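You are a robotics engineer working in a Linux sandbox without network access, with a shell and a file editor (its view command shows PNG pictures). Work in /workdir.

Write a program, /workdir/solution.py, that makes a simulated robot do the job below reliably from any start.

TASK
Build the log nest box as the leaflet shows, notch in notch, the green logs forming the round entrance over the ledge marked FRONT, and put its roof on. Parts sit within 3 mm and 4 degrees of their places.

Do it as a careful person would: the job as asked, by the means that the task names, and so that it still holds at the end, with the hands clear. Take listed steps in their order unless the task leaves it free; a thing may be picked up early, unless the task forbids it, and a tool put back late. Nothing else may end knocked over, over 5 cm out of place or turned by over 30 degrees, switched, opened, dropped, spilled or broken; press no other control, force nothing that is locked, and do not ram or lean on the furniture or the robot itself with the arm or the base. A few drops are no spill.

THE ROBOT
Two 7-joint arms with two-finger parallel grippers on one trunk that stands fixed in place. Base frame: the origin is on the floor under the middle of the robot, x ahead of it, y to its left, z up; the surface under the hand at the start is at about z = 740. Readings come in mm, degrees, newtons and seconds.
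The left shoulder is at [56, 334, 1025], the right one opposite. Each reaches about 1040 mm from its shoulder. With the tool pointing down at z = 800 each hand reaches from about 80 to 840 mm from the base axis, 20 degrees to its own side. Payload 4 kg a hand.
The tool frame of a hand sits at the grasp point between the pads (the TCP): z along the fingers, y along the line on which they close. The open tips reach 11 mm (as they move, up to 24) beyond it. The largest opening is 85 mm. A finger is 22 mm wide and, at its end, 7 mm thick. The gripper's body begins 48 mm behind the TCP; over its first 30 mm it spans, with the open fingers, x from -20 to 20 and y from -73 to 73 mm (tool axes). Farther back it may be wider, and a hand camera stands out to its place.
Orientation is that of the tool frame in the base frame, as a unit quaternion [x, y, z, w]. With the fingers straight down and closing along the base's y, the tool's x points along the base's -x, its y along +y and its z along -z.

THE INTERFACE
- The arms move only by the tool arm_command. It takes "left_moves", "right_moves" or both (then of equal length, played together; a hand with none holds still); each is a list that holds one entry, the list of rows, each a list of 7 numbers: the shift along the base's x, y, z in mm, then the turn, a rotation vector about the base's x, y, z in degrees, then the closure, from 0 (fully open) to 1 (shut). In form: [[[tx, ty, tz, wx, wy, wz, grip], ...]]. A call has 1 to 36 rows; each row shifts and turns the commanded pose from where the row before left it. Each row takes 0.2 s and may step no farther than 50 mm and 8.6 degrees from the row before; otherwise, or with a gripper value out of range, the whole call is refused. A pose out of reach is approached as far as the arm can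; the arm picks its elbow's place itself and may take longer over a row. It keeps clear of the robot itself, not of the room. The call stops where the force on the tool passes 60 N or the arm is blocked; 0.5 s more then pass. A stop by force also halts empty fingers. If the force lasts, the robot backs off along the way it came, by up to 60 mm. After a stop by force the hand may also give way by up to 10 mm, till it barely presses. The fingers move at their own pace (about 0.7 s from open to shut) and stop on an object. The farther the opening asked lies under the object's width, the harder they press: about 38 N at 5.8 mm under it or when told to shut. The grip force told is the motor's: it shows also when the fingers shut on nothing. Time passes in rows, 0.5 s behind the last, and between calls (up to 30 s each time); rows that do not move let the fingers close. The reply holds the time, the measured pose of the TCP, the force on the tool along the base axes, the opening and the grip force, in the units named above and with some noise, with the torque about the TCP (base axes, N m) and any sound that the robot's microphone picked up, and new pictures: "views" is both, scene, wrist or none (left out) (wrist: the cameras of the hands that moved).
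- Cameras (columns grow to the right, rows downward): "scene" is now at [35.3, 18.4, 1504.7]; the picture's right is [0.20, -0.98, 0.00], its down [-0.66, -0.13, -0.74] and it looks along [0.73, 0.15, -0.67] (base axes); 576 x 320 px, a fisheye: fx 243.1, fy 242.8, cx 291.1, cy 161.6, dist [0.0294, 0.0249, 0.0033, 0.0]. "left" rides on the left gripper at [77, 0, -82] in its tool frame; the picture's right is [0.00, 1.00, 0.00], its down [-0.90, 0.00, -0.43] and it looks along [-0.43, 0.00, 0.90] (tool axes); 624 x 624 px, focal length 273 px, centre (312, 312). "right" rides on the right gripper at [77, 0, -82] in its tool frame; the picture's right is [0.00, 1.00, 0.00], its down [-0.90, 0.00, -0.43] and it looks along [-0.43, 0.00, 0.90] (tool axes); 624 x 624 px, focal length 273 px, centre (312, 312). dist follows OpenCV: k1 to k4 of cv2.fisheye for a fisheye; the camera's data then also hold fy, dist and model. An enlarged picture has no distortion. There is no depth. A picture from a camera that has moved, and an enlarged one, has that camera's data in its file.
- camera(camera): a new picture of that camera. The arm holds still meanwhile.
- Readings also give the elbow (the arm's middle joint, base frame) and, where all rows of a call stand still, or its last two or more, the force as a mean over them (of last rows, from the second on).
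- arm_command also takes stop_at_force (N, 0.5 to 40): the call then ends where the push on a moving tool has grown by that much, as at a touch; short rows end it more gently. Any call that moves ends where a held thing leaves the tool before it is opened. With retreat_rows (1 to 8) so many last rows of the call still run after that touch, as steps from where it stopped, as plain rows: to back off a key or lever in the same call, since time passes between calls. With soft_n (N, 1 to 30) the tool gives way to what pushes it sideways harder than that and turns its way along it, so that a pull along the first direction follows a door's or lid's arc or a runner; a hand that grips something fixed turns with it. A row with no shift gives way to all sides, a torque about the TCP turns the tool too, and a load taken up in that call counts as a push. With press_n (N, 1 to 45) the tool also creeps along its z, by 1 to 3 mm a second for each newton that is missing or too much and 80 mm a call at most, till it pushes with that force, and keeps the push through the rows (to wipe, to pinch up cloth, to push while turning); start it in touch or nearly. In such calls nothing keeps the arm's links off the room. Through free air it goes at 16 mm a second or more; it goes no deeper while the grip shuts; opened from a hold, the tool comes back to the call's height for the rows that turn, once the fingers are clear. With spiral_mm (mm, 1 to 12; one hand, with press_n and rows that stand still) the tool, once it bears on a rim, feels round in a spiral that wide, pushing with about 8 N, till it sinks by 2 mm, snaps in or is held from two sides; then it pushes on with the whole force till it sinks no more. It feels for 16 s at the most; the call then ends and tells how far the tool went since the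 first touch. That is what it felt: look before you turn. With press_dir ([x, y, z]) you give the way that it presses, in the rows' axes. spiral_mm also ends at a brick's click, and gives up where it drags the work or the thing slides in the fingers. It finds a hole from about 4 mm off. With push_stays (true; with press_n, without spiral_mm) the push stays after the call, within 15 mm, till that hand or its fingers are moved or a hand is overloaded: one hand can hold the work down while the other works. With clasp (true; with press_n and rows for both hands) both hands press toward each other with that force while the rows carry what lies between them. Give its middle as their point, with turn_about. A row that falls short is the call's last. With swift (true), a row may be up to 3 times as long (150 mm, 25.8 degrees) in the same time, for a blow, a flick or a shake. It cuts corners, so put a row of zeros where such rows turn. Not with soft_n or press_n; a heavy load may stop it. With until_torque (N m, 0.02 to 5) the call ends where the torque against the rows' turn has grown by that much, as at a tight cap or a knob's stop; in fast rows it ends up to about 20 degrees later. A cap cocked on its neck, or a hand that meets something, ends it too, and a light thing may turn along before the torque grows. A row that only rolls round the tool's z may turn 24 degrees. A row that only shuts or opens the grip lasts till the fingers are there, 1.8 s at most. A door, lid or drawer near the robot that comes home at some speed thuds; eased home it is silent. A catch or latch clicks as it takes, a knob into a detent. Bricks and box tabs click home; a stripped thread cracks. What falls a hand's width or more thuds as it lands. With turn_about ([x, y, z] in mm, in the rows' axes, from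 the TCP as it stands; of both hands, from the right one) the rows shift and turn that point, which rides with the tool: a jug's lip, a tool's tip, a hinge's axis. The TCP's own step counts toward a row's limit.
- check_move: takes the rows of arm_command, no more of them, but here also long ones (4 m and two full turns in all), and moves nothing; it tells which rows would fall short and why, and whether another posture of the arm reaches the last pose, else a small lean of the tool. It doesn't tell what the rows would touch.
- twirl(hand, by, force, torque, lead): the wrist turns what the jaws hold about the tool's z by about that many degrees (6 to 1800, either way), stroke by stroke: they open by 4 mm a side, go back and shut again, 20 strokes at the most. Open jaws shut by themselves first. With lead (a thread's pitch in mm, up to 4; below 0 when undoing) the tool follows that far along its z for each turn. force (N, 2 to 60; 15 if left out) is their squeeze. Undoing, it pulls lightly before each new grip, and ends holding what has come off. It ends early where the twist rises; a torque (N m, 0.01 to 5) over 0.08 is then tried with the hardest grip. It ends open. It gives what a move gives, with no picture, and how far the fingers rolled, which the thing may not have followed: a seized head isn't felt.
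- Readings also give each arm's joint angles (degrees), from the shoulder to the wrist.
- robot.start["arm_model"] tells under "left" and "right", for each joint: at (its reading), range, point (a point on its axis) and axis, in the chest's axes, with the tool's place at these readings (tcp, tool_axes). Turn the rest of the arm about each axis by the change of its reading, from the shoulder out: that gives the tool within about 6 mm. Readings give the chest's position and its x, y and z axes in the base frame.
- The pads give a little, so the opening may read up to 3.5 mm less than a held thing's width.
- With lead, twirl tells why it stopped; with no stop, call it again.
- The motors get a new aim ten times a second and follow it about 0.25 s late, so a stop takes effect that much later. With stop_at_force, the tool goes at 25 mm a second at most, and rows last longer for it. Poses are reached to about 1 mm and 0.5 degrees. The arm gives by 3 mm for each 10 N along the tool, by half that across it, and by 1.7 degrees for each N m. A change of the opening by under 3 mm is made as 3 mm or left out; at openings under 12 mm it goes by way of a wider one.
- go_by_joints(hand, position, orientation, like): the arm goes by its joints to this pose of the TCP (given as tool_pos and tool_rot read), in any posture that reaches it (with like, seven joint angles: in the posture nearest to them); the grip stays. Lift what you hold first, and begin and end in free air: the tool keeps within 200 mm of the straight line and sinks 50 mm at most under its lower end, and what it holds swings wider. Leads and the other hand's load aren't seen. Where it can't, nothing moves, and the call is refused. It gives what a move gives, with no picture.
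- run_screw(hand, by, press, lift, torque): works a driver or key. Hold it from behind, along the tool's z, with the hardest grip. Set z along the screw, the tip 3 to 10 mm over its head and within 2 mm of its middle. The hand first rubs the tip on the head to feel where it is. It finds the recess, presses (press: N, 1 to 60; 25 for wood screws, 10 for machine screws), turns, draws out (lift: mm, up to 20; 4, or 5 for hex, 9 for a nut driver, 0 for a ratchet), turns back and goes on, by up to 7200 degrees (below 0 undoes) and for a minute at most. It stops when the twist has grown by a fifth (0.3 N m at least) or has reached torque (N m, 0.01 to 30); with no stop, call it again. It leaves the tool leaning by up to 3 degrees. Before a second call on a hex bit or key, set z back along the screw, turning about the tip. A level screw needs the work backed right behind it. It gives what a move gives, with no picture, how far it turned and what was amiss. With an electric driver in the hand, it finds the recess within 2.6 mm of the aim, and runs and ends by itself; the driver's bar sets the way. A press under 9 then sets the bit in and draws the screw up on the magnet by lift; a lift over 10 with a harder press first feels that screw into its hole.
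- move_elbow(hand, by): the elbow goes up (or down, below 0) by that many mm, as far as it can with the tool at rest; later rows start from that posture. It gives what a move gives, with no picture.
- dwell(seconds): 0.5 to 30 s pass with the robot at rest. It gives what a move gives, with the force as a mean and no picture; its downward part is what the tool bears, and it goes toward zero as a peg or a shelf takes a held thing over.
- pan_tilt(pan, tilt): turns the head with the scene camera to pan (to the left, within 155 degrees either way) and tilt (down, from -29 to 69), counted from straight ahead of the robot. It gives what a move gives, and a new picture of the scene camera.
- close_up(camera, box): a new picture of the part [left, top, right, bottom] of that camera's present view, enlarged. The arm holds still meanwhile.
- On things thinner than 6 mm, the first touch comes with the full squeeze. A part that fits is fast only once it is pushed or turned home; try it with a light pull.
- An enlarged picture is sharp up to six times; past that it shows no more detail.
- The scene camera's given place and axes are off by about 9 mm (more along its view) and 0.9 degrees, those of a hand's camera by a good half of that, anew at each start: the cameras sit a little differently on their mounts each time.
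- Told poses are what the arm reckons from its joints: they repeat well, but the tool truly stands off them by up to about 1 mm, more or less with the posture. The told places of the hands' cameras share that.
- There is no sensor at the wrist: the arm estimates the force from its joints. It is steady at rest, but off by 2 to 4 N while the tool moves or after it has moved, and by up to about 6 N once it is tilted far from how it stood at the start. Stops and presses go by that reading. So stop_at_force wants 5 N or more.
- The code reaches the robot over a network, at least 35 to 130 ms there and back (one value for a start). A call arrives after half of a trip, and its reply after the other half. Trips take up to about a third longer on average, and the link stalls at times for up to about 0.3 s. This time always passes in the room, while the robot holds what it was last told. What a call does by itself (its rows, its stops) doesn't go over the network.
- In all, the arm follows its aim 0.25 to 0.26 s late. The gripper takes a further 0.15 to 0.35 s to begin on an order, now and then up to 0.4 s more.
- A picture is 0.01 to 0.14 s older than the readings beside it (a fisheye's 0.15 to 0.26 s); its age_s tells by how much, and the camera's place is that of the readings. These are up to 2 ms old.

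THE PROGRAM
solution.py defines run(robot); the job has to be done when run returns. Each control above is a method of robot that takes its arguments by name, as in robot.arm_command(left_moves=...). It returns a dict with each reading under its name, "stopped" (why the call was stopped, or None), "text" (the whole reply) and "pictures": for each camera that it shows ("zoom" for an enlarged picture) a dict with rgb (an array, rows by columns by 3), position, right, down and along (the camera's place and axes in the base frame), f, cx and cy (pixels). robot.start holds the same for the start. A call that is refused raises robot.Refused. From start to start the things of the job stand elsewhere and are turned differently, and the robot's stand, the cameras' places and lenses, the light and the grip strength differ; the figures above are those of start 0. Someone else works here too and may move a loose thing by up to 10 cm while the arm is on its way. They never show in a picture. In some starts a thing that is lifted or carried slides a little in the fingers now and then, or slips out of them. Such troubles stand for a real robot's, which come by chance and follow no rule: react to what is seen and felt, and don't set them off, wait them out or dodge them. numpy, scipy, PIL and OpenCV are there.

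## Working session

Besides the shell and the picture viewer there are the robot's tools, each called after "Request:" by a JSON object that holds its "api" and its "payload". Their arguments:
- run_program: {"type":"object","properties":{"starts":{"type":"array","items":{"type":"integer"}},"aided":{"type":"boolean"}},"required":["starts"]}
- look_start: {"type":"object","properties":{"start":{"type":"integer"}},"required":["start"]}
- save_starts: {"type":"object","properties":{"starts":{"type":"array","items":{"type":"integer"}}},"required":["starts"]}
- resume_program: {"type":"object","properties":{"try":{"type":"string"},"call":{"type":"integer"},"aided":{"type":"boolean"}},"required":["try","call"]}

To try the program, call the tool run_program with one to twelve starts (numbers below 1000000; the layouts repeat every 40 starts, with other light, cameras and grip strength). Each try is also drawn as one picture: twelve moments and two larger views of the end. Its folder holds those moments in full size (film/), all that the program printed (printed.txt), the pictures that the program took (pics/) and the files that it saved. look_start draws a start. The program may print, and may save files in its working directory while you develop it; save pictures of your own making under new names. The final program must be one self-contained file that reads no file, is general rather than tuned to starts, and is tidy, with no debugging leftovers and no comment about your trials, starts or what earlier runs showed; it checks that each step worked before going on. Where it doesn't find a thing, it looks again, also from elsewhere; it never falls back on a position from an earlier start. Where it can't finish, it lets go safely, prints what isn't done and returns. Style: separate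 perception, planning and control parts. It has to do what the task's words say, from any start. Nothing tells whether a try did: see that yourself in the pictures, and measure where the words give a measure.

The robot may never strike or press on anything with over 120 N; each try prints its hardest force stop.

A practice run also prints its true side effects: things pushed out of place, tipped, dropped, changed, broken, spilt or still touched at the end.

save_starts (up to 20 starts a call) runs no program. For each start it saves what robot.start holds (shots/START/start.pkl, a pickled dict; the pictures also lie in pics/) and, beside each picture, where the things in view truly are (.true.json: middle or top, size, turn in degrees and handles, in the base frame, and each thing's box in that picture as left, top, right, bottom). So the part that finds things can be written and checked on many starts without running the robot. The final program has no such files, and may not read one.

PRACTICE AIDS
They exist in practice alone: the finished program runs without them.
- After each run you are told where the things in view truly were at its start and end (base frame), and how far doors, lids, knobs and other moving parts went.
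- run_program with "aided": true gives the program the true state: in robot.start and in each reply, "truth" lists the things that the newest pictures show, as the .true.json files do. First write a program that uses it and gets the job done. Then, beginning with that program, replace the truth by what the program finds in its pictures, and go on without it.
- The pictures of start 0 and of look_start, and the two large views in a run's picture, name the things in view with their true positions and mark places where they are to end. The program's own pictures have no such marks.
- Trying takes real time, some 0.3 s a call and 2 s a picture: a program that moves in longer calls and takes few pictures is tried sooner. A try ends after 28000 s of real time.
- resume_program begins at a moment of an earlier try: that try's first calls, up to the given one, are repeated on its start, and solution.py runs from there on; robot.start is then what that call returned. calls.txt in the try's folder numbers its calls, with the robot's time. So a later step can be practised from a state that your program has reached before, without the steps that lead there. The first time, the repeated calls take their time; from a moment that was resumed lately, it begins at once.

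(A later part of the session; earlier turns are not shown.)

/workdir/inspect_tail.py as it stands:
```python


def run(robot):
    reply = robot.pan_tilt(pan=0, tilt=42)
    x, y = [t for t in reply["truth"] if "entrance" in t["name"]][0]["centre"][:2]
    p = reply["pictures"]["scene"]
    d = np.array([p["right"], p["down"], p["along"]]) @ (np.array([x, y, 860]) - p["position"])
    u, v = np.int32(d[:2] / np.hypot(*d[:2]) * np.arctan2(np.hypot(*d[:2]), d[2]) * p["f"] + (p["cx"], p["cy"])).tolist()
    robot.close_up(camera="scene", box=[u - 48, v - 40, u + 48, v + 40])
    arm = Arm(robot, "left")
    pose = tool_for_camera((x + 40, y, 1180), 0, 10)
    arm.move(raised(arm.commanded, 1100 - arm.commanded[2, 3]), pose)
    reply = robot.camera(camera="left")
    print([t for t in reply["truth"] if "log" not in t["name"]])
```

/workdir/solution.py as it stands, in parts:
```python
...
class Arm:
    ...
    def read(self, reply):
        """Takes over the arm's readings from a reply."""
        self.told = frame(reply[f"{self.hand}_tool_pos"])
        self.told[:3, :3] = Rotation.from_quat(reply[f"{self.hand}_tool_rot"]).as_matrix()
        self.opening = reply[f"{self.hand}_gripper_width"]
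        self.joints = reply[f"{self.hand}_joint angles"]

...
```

View /workdir/pics/endzoom.png

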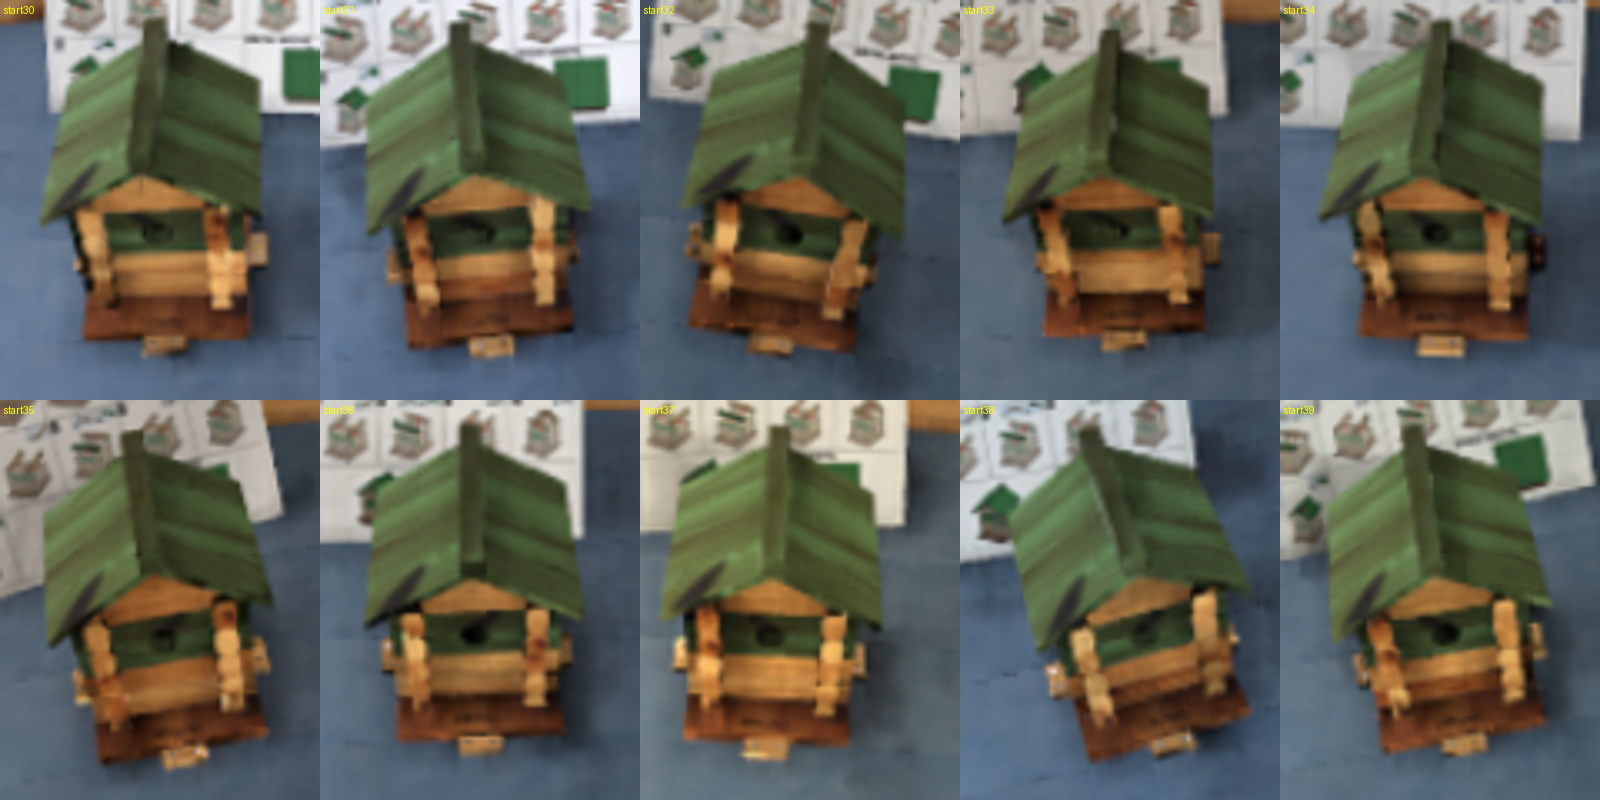

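View /workdir/pics/epi0.png

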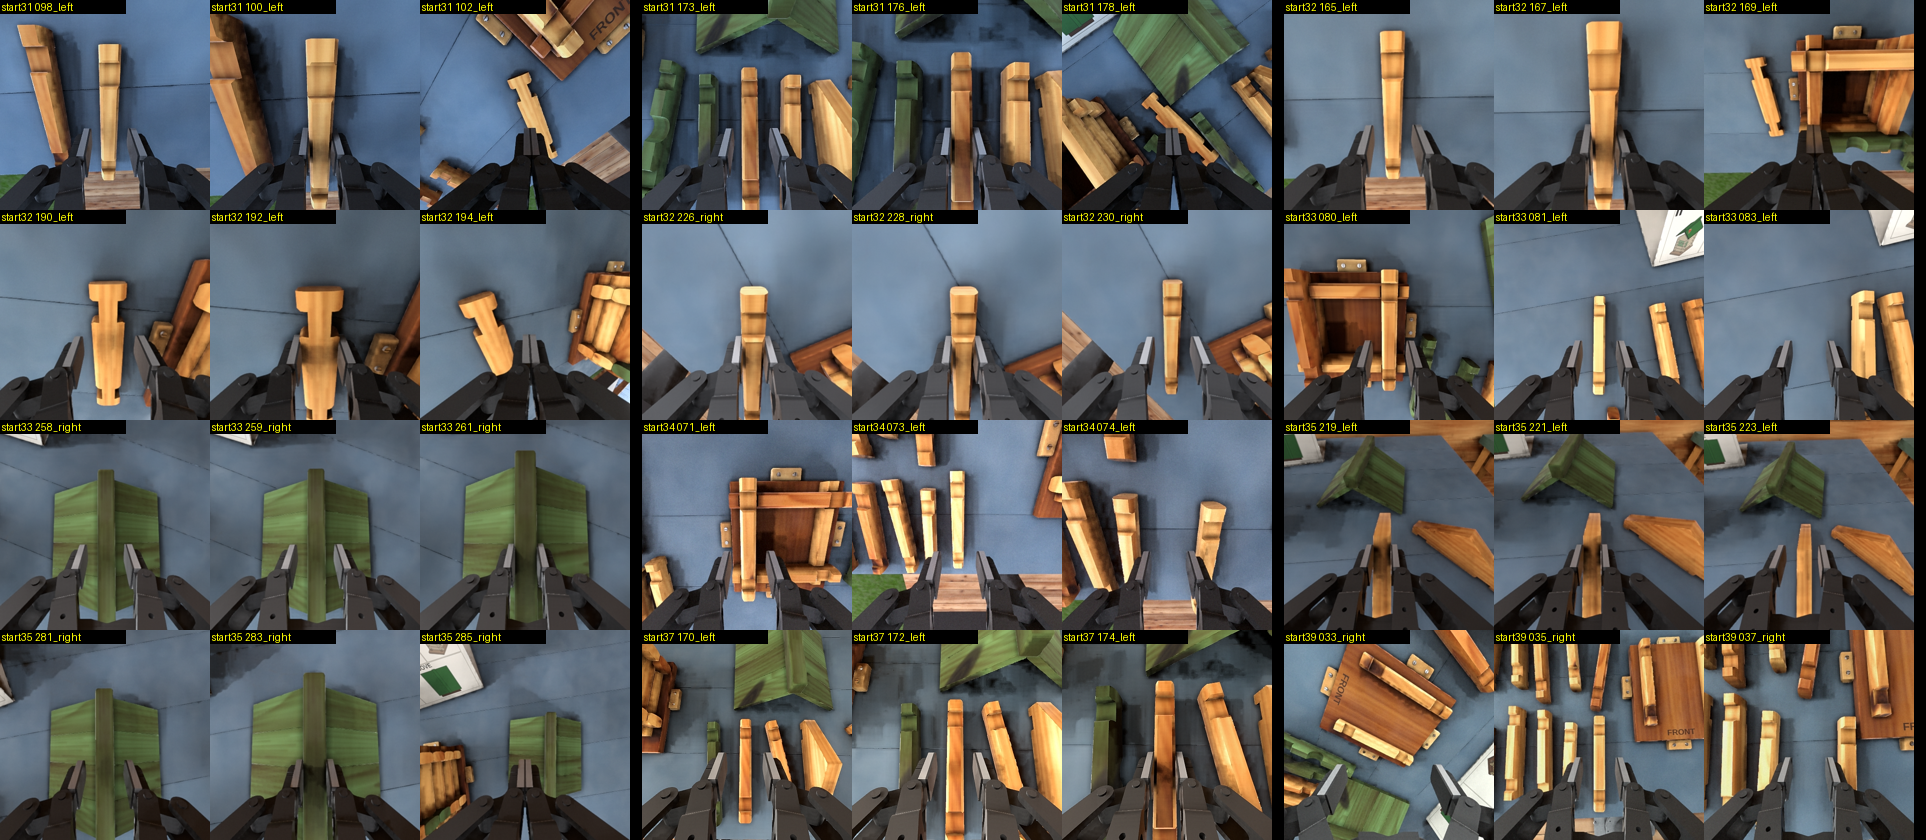

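```bash
cd /workdir; python3 - <<'E'
for s,a,b in((33,212,251),(37,132,160)):
    t=[float(l.split()[1]) for l in open(f'/workdir/runs/038_start{s}/calls.txt') if l[0].isdigit()]
    print(s,' '.join(f'{i+1}:{t[i]-t[i-1]:.1f}' for i in range(a,b)))
E
ls runs/038_start33/pics | grep png | tail -28 | tr '\n' ' '
```

```text
33 213:4.4 214:4.1 215:1.3 216:1.8 217:4.8 218:3.7 219:1.5 220:2.6 221:1.5 222:2.0 223:1.6 224:3.9 225:1.2 226:1.5 227:2.5 228:1.3 229:1.5 230:2.7 231:1.3 232:1.5 233:3.3 234:1.3 235:1.5 236:2.3 237:1.3 238:1.5 239:3.7 240:1.3 241:2.7 242:1.3 243:1.8 244:4.0 245:5.1 246:2.3 247:1.7 248:2.3 249:2.3 250:1.8 251:4.3
37 133:4.9 134:3.1 135:1.4 136:2.0 137:2.9 138:1.5 139:2.6 140:1.4 141:1.6 142:1.6 143:5.1 144:4.7 145:1.3 146:1.4 147:3.3 148:1.3 149:1.5 150:3.5 151:1.2 152:1.5 153:3.9 154:1.3 155:1.5 156:4.5 157:1.2 158:1.5 159:17.0 160:5.3
248_left.png 251_left.png 253_left.png 256_left.png 258_right.png 259_right.png 261_right.png 265_right.png 266_right.png 267_right.png 268_right.png 269_right.png 270_right.png 271_right.png 272_right.png 273_right.png 274_right.png 275_right.png 276_right.png 277_right.png 278_right.png 280_right.png 281_right.png 282_right.png 284_right.png 286_right.png 288_right.png 292_right.png 
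```

```bash
cd /workdir && python3 - <<'E'
t=open('inspect_tail.py').read()
t=t.replace('def run(robot):\n','''def run(robot):
    s = robot.start
    print("stopped:", s.get("stopped"), s["left_gripper_width"], s["right_gripper_width"])
    if min(s["left_tool_pos"][2], s["right_tool_pos"][2]) < 1000:
        return
''').replace('''    print([t for t in reply["truth"] if "log" not in t["name"]])\n''','')
open('inspect_tail.py','w').write(t)
E
cat final_v1.py inspect_tail.py > solution.py
```

```text
(no output)
```

Request:
{"api": "resume_program", "payload": {"try": "038_start33", "call": 222, "aided": true}}

```text
start 33: the program ran to its end; ended at 580 s after 0 calls; force stops 0; side effects: none; picture: runs/039_start33/film.png
truly, at the start (base frame, mm): wall log middle [599.0, 228.0, 756.0], turned 6.0 degrees; wall log middle [559.0, 288.0, 756.0], turned -2.0 degrees; wall log middle [568.0, 365.0, 756.0], turned -2.0 degrees; wall log middle [585.0, 411.0, 756.0], turned 0.0 degrees; wall log middle [564.0, 458.0, 756.0], turned -1.0 degrees; wall log middle [596.0, 546.0, 756.0], turned -10.0 degrees; wall log middle [783.0, 249.0, 756.0], turned 5.0 degrees; wall log middle [768.0, 295.0, 756.0], turned 0.0 degrees; entrance log middle [615.0, -19.0, 756.0], turned -5.0 degrees; wall log middle [763.0, 350.0, 756.0], turned 0.0 degrees; wall log middle [768.0, 419.0, 756.0], turned -2.0 degrees; wall log middle [822.0, 471.0, 756.0], turned -3.0 degrees; entrance log middle [566.0, -93.0, 756.0], turned -10.0 degrees; wall log middle [801.0, 535.0, 756.0], turned -11.0 degrees; wall log middle [559.0, -164.0, 756.0], turned 2.0 degrees; wall log middle [593.0, -220.0, 756.0], turned 4.0 degrees
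truly, at the end (base frame, mm): wall log middle [716.0, 42.0, 789.0], turned 0.0 degrees; wall log middle [658.0, 100.0, 772.0], turned -90.0 degrees; wall log middle [658.0, 100.0, 805.0], turned -90.0 degrees; wall log middle [715.0, 158.0, 854.0], turned 0.0 degrees; wall log middle [716.0, 42.0, 854.0], turned 0.0 degrees; wall log middle [716.0, 159.0, 887.0], turned 0.0 degrees; wall log middle [716.0, 158.0, 789.0], turned 0.0 degrees; wall log middle [716.0, 158.0, 821.0], turned 0.0 degrees; entrance log middle [658.0, 100.0, 837.0], turned 90.0 degrees; wall log middle [715.0, 42.0, 821.0], turned 0.0 degrees; wall log middle [773.0, 100.0, 870.0], turned -90.0 degrees; wall log middle [774.0, 100.0, 772.0], turned -90.0 degrees; entrance log middle [658.0, 100.0, 870.0], turned -90.0 degrees; wall log middle [773.0, 100.0, 805.0], turned -90.0 degrees; wall log middle [774.0, 100.0, 837.0], turned -90.0 degrees; wall log middle [715.0, 43.0, 887.0], turned 0.0 degrees
stopped: stopped in row 6 (right hand): the held thing left the tool; the commanded pose is now the measured one 35.9 0.0
```

Request:
{"api": "resume_program", "payload": {"try": "038_start37", "call": 141, "aided": true}}

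```text
start 37: the program ran to its end; ended at 388 s after 0 calls; force stops 0; side effects: none; picture: runs/040_start37/film.png
truly, at the start (base frame, mm): wall log middle [545.0, 128.0, 756.0], turned 12.0 degrees; wall log middle [516.0, 190.0, 756.0], turned 1.0 degrees; wall log middle [528.0, 259.0, 756.0], turned -7.0 degrees; wall log middle [547.0, 320.0, 756.0], turned 2.0 degrees; wall log middle [539.0, 368.0, 756.0], turned 1.0 degrees; wall log middle [541.0, 453.0, 756.0], turned -23.0 degrees; wall log middle [759.0, 135.0, 756.0], turned -6.0 degrees; wall log middle [719.0, 190.0, 756.0], turned -6.0 degrees; entrance log middle [538.0, -134.0, 756.0], turned -10.0 degrees; wall log middle [754.0, 254.0, 756.0], turned 2.0 degrees; wall log middle [749.0, 323.0, 756.0], turned 1.0 degrees; wall log middle [763.0, 368.0, 756.0], turned -3.0 degrees; entrance log middle [524.0, -190.0, 756.0], turned 5.0 degrees; wall log middle [834.0, 425.0, 756.0], turned 10.0 degrees; wall log middle [530.0, -244.0, 756.0], turned 1.0 degrees; wall log middle [529.0, -307.0, 756.0], turned 11.0 degrees
truly, at the end (base frame, mm): wall log middle [666.0, -58.0, 789.0], turned 0.0 degrees; wall log middle [724.0, 0.0, 805.0], turned 90.0 degrees; wall log middle [723.0, 0.0, 838.0], turned 90.0 degrees; wall log middle [608.0, 0.0, 805.0], turned -90.0 degrees; wall log middle [665.0, 57.0, 854.0], turned 0.0 degrees; wall log middle [541.0, 453.0, 756.0], turned -23.0 degrees; wall log middle [723.0, 0.0, 772.0], turned -90.0 degrees; wall log middle [608.0, 0.0, 772.0], turned -90.0 degrees; entrance log middle [608.0, 0.0, 838.0], turned 90.0 degrees; wall log middle [666.0, 58.0, 789.0], turned 0.0 degrees; wall log middle [665.0,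 58.0, 821.0], turned 0.0 degrees; wall log middle [665.0, -58.0, 821.0], turned 0.0 degrees; entrance log middle [524.0, -190.0, 756.0], turned 5.0 degrees; wall log middle [666.0, -58.0, 854.0], turned 0.0 degrees; wall log middle [530.0, -246.0, 756.0], turned 0.0 degrees; wall log middle [529.0, -307.0, 756.0], turned 11.0 degrees
stopped: stopped in row 6 (left hand): the held thing left the tool; the commanded pose is now the measured one 0.0 35.6
```

Request:
{"api": "resume_program", "payload": {"try": "038_start33", "call": 251, "aided": true}}

```text
start 33: the program ran to its end; ended at 650 s after 4 calls; force stops 0; side effects: none; picture: runs/041_start33/film.png
truly, at the start (base frame, mm): wall log middle [599.0, 228.0, 756.0], turned 6.0 degrees; wall log middle [559.0, 288.0, 756.0], turned -2.0 degrees; wall log middle [568.0, 365.0, 756.0], turned -2.0 degrees; wall log middle [585.0, 411.0, 756.0], turned 0.0 degrees; wall log middle [564.0, 458.0, 756.0], turned -1.0 degrees; wall log middle [596.0, 546.0, 756.0], turned -10.0 degrees; wall log middle [783.0, 249.0, 756.0], turned 5.0 degrees; wall log middle [768.0, 295.0, 756.0], turned 0.0 degrees; entrance log middle [615.0, -19.0, 756.0], turned -5.0 degrees; wall log middle [763.0, 350.0, 756.0], turned 0.0 degrees; wall log middle [768.0, 419.0, 756.0], turned -2.0 degrees; wall log middle [822.0, 471.0, 756.0], turned -3.0 degrees; entrance log middle [566.0, -93.0, 756.0], turned -10.0 degrees; wall log middle [801.0, 535.0, 756.0], turned -11.0 degrees; wall log middle [559.0, -164.0, 756.0], turned 2.0 degrees; wall log middle [593.0, -220.0, 756.0], turned 4.0 degrees
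truly, at the end (base frame, mm): wall log middle [716.0, 42.0, 789.0], turned 0.0 degrees; wall log middle [658.0, 100.0, 772.0], turned -90.0 degrees; wall log middle [658.0, 100.0, 805.0], turned -90.0 degrees; wall log middle [715.0, 158.0, 854.0], turned 0.0 degrees; wall log middle [716.0, 42.0, 854.0], turned 0.0 degrees; wall log middle [715.0, 159.0, 886.0], turned 0.0 degrees; wall log middle [716.0, 158.0, 789.0], turned 0.0 degrees; wall log middle [716.0, 158.0, 821.0], turned 0.0 degrees; entrance log middle [658.0, 100.0, 837.0], turned 90.0 degrees; wall log middle [715.0, 42.0, 821.0], turned 0.0 degrees; entrance log middle [657.0, 100.0, 870.0], turned -90.0 degrees; wall log middle [715.0, 43.0, 886.0], turned 0.0 degrees; gable middle [657.0, 100.0, 922.0], turned 90.0 degrees; nest box roof middle [714.0, 101.0, 940.0], turned -90.0 degrees; nest box floor middle [702.0, 100.0, 756.0], turned -90.0 degrees
stopped: None 35.9 38.5
```

Request:
{"api": "resume_program", "payload": {"try": "038_start35", "call": 268, "aided": true}}

```text
start 35: the program ran to its end; ended at 705 s after 4 calls; force stops 0; side effects: none; picture: runs/042_start35/film.png
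truly, at the start (base frame, mm): wall log middle [570.0, 127.0, 756.0], turned -2.0 degrees; wall log middle [598.0, 179.0, 756.0], turned -9.0 degrees; wall log middle [591.0, 264.0, 756.0], turned 7.0 degrees; wall log middle [576.0, 324.0, 756.0], turned 0.0 degrees; wall log middle [595.0, 364.0, 756.0], turned -1.0 degrees; wall log middle [676.0, 457.0, 756.0], turned -1.0 degrees; wall log middle [782.0, 150.0, 756.0], turned -6.0 degrees; wall log middle [778.0, 221.0, 756.0], turned 0.0 degrees; entrance log middle [563.0, -151.0, 756.0], turned 9.0 degrees; wall log middle [777.0, 265.0, 756.0], turned -3.0 degrees; wall log middle [780.0, 311.0, 756.0], turned -1.0 degrees; wall log middle [786.0, 369.0, 756.0], turned -2.0 degrees; entrance log middle [589.0, -202.0, 756.0], turned 2.0 degrees; wall log middle [857.0, 422.0, 756.0], turned -10.0 degrees; wall log middle [567.0, -251.0, 756.0], turned -2.0 degrees; wall log middle [565.0, -305.0, 756.0], turned -4.0 degrees
truly, at the end (base frame, mm): wall log middle [657.0, -1.0, 772.0], turned -90.0 degrees; wall log middle [715.0, 58.0, 886.0], turned 0.0 degrees; wall log middle [715.0, -58.0, 886.0], turned 0.0 degrees; wall log middle [715.0, 58.0, 821.0], turned 0.0 degrees; wall log middle [714.0, 58.0, 789.0], turned 0.0 degrees; wall log middle [715.0, -58.0, 789.0], turned 0.0 degrees; entrance log middle [657.0, 0.0, 837.0], turned 90.0 degrees; wall log middle [657.0, 0.0, 805.0], turned -90.0 degrees; wall log middle [715.0, -58.0, 821.0], turned 0.0 degrees; wall log middle [715.0, 58.0, 854.0], turned 0.0 degrees; entrance log middle [657.0, 0.0, 870.0], turned 90.0 degrees; wall log middle [715.0, -58.0, 854.0], turned 0.0 degrees; gable middle [656.0, -1.0, 922.0], turned 90.0 degrees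; nest box roof middle [715.0, 0.0, 940.0], turned -90.0 degrees; nest box floor middle [701.0, 0.0, 756.0], turned -90.0 degrees
stopped: None 36.0 38.5
```

Request:
{"api": "resume_program", "payload": {"try": "038_start38", "call": 203, "aided": true}}

```text
start 38: the program ran to its end; ended at 549 s after 4 calls; force stops 0; side effects: none; picture: runs/043_start38/film.png
truly, at the start (base frame, mm): wall log middle [511.0, 45.0, 756.0], turned 2.0 degrees; wall log middle [534.0, 109.0, 756.0], turned -8.0 degrees; wall log middle [535.0, 159.0, 756.0], turned -1.0 degrees; wall log middle [548.0, 208.0, 756.0], turned -3.0 degrees; wall log middle [512.0, 256.0, 756.0], turned -5.0 degrees; wall log middle [523.0, 333.0, 756.0], turned -15.0 degrees; wall log middle [739.0, 43.0, 756.0], turned 7.0 degrees; wall log middle [741.0, 117.0, 756.0], turned 0.0 degrees; entrance log middle [515.0, -211.0, 756.0], turned 0.0 degrees; wall log middle [735.0, 164.0, 756.0], turned 7.0 degrees; wall log middle [730.0, 211.0, 756.0], turned -1.0 degrees; wall log middle [724.0, 261.0, 756.0], turned -5.0 degrees; entrance log middle [527.0, -309.0, 756.0], turned -4.0 degrees; wall log middle [731.0, 345.0, 756.0], turned 22.0 degrees; wall log middle [541.0, -353.0, 756.0], turned -2.0 degrees; wall log middle [522.0, -402.0, 756.0], turned -5.0 degrees
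truly, at the end (base frame, mm): wall log middle [665.0, -159.0, 789.0], turned 0.0 degrees; wall log middle [665.0, -158.0, 854.0], turned 0.0 degrees; wall log middle [607.0, -100.0, 772.0], turned -90.0 degrees; wall log middle [666.0, -43.0, 789.0], turned 0.0 degrees; entrance log middle [607.0, -100.0, 837.0], turned -90.0 degrees; wall log middle [607.0, -101.0, 805.0], turned -90.0 degrees; wall log middle [665.0, -43.0, 821.0], turned 0.0 degrees; wall log middle [665.0, -42.0, 854.0], turned 0.0 degrees; entrance log middle [607.0, -100.0, 870.0], turned 90.0 degrees; wall log middle [665.0, -43.0, 886.0], turned 0.0 degrees; wall log middle [665.0, -158.0, 821.0], turned 0.0 degrees; wall log middle [665.0, -159.0, 886.0], turned 0.0 degrees; gable middle [606.0, -101.0, 922.0], turned 90.0 degrees; nest box roof middle [666.0, -101.0, 940.0], turned -90.0 degrees; nest box floor middle [651.0, -100.0, 756.0], turned -90.0 degrees
stopped: None 35.5 38.5
```

```bash
cd /workdir && cp final_v1.py solution.py && cmp solution.py runs/038_start30/solution.py && echo same-as-tested; python3 - <<'E'
import glob
from PIL import Image
fs=[sorted(glob.glob(f'runs/04*_start{s}/pics/*zoom*.png'))[-1] for s in(33,35,38)]
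print(fs)
W=Image.new('RGB',(1440,400))
for i,f in enumerate(fs): W.paste(Image.open(f).convert('RGB').resize((480,400)).point(lambda v:255*(v/255)**.7),(480*i,0))
W.save('pics/holes.png')
E
```

```text
same-as-tested
['runs/041_start33/pics/299_zoom.png', 'runs/042_start35/pics/316_zoom.png', 'runs/043_start38/pics/244_zoom.png']
```

View /workdir/pics/holes.png

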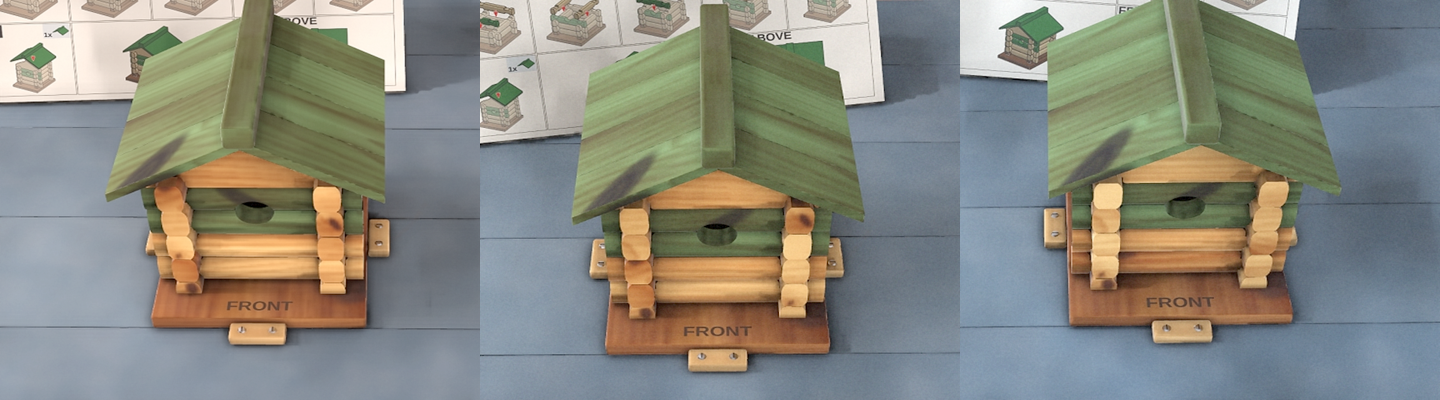

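```bash
cd /workdir && cmp solution.py runs/038_start30/solution.py && cmp solution.py runs/030_start20/solution.py && echo "solution.py is the tested file"; tail -9 solution.py
```

```text
solution.py is the tested file

def run(robot):
    """Builds the box and takes the hands away; prints what isn't done."""
    builder = Builder(robot)
    completed(builder.build)
    if not any(completed(builder.withdraw) for _ in range(3)):
        print("Not done: getting the hands clear")
    if builder.empty_slots():
        print("Not done:", "; ".join(slot.name for slot in builder.empty_slots()))
```

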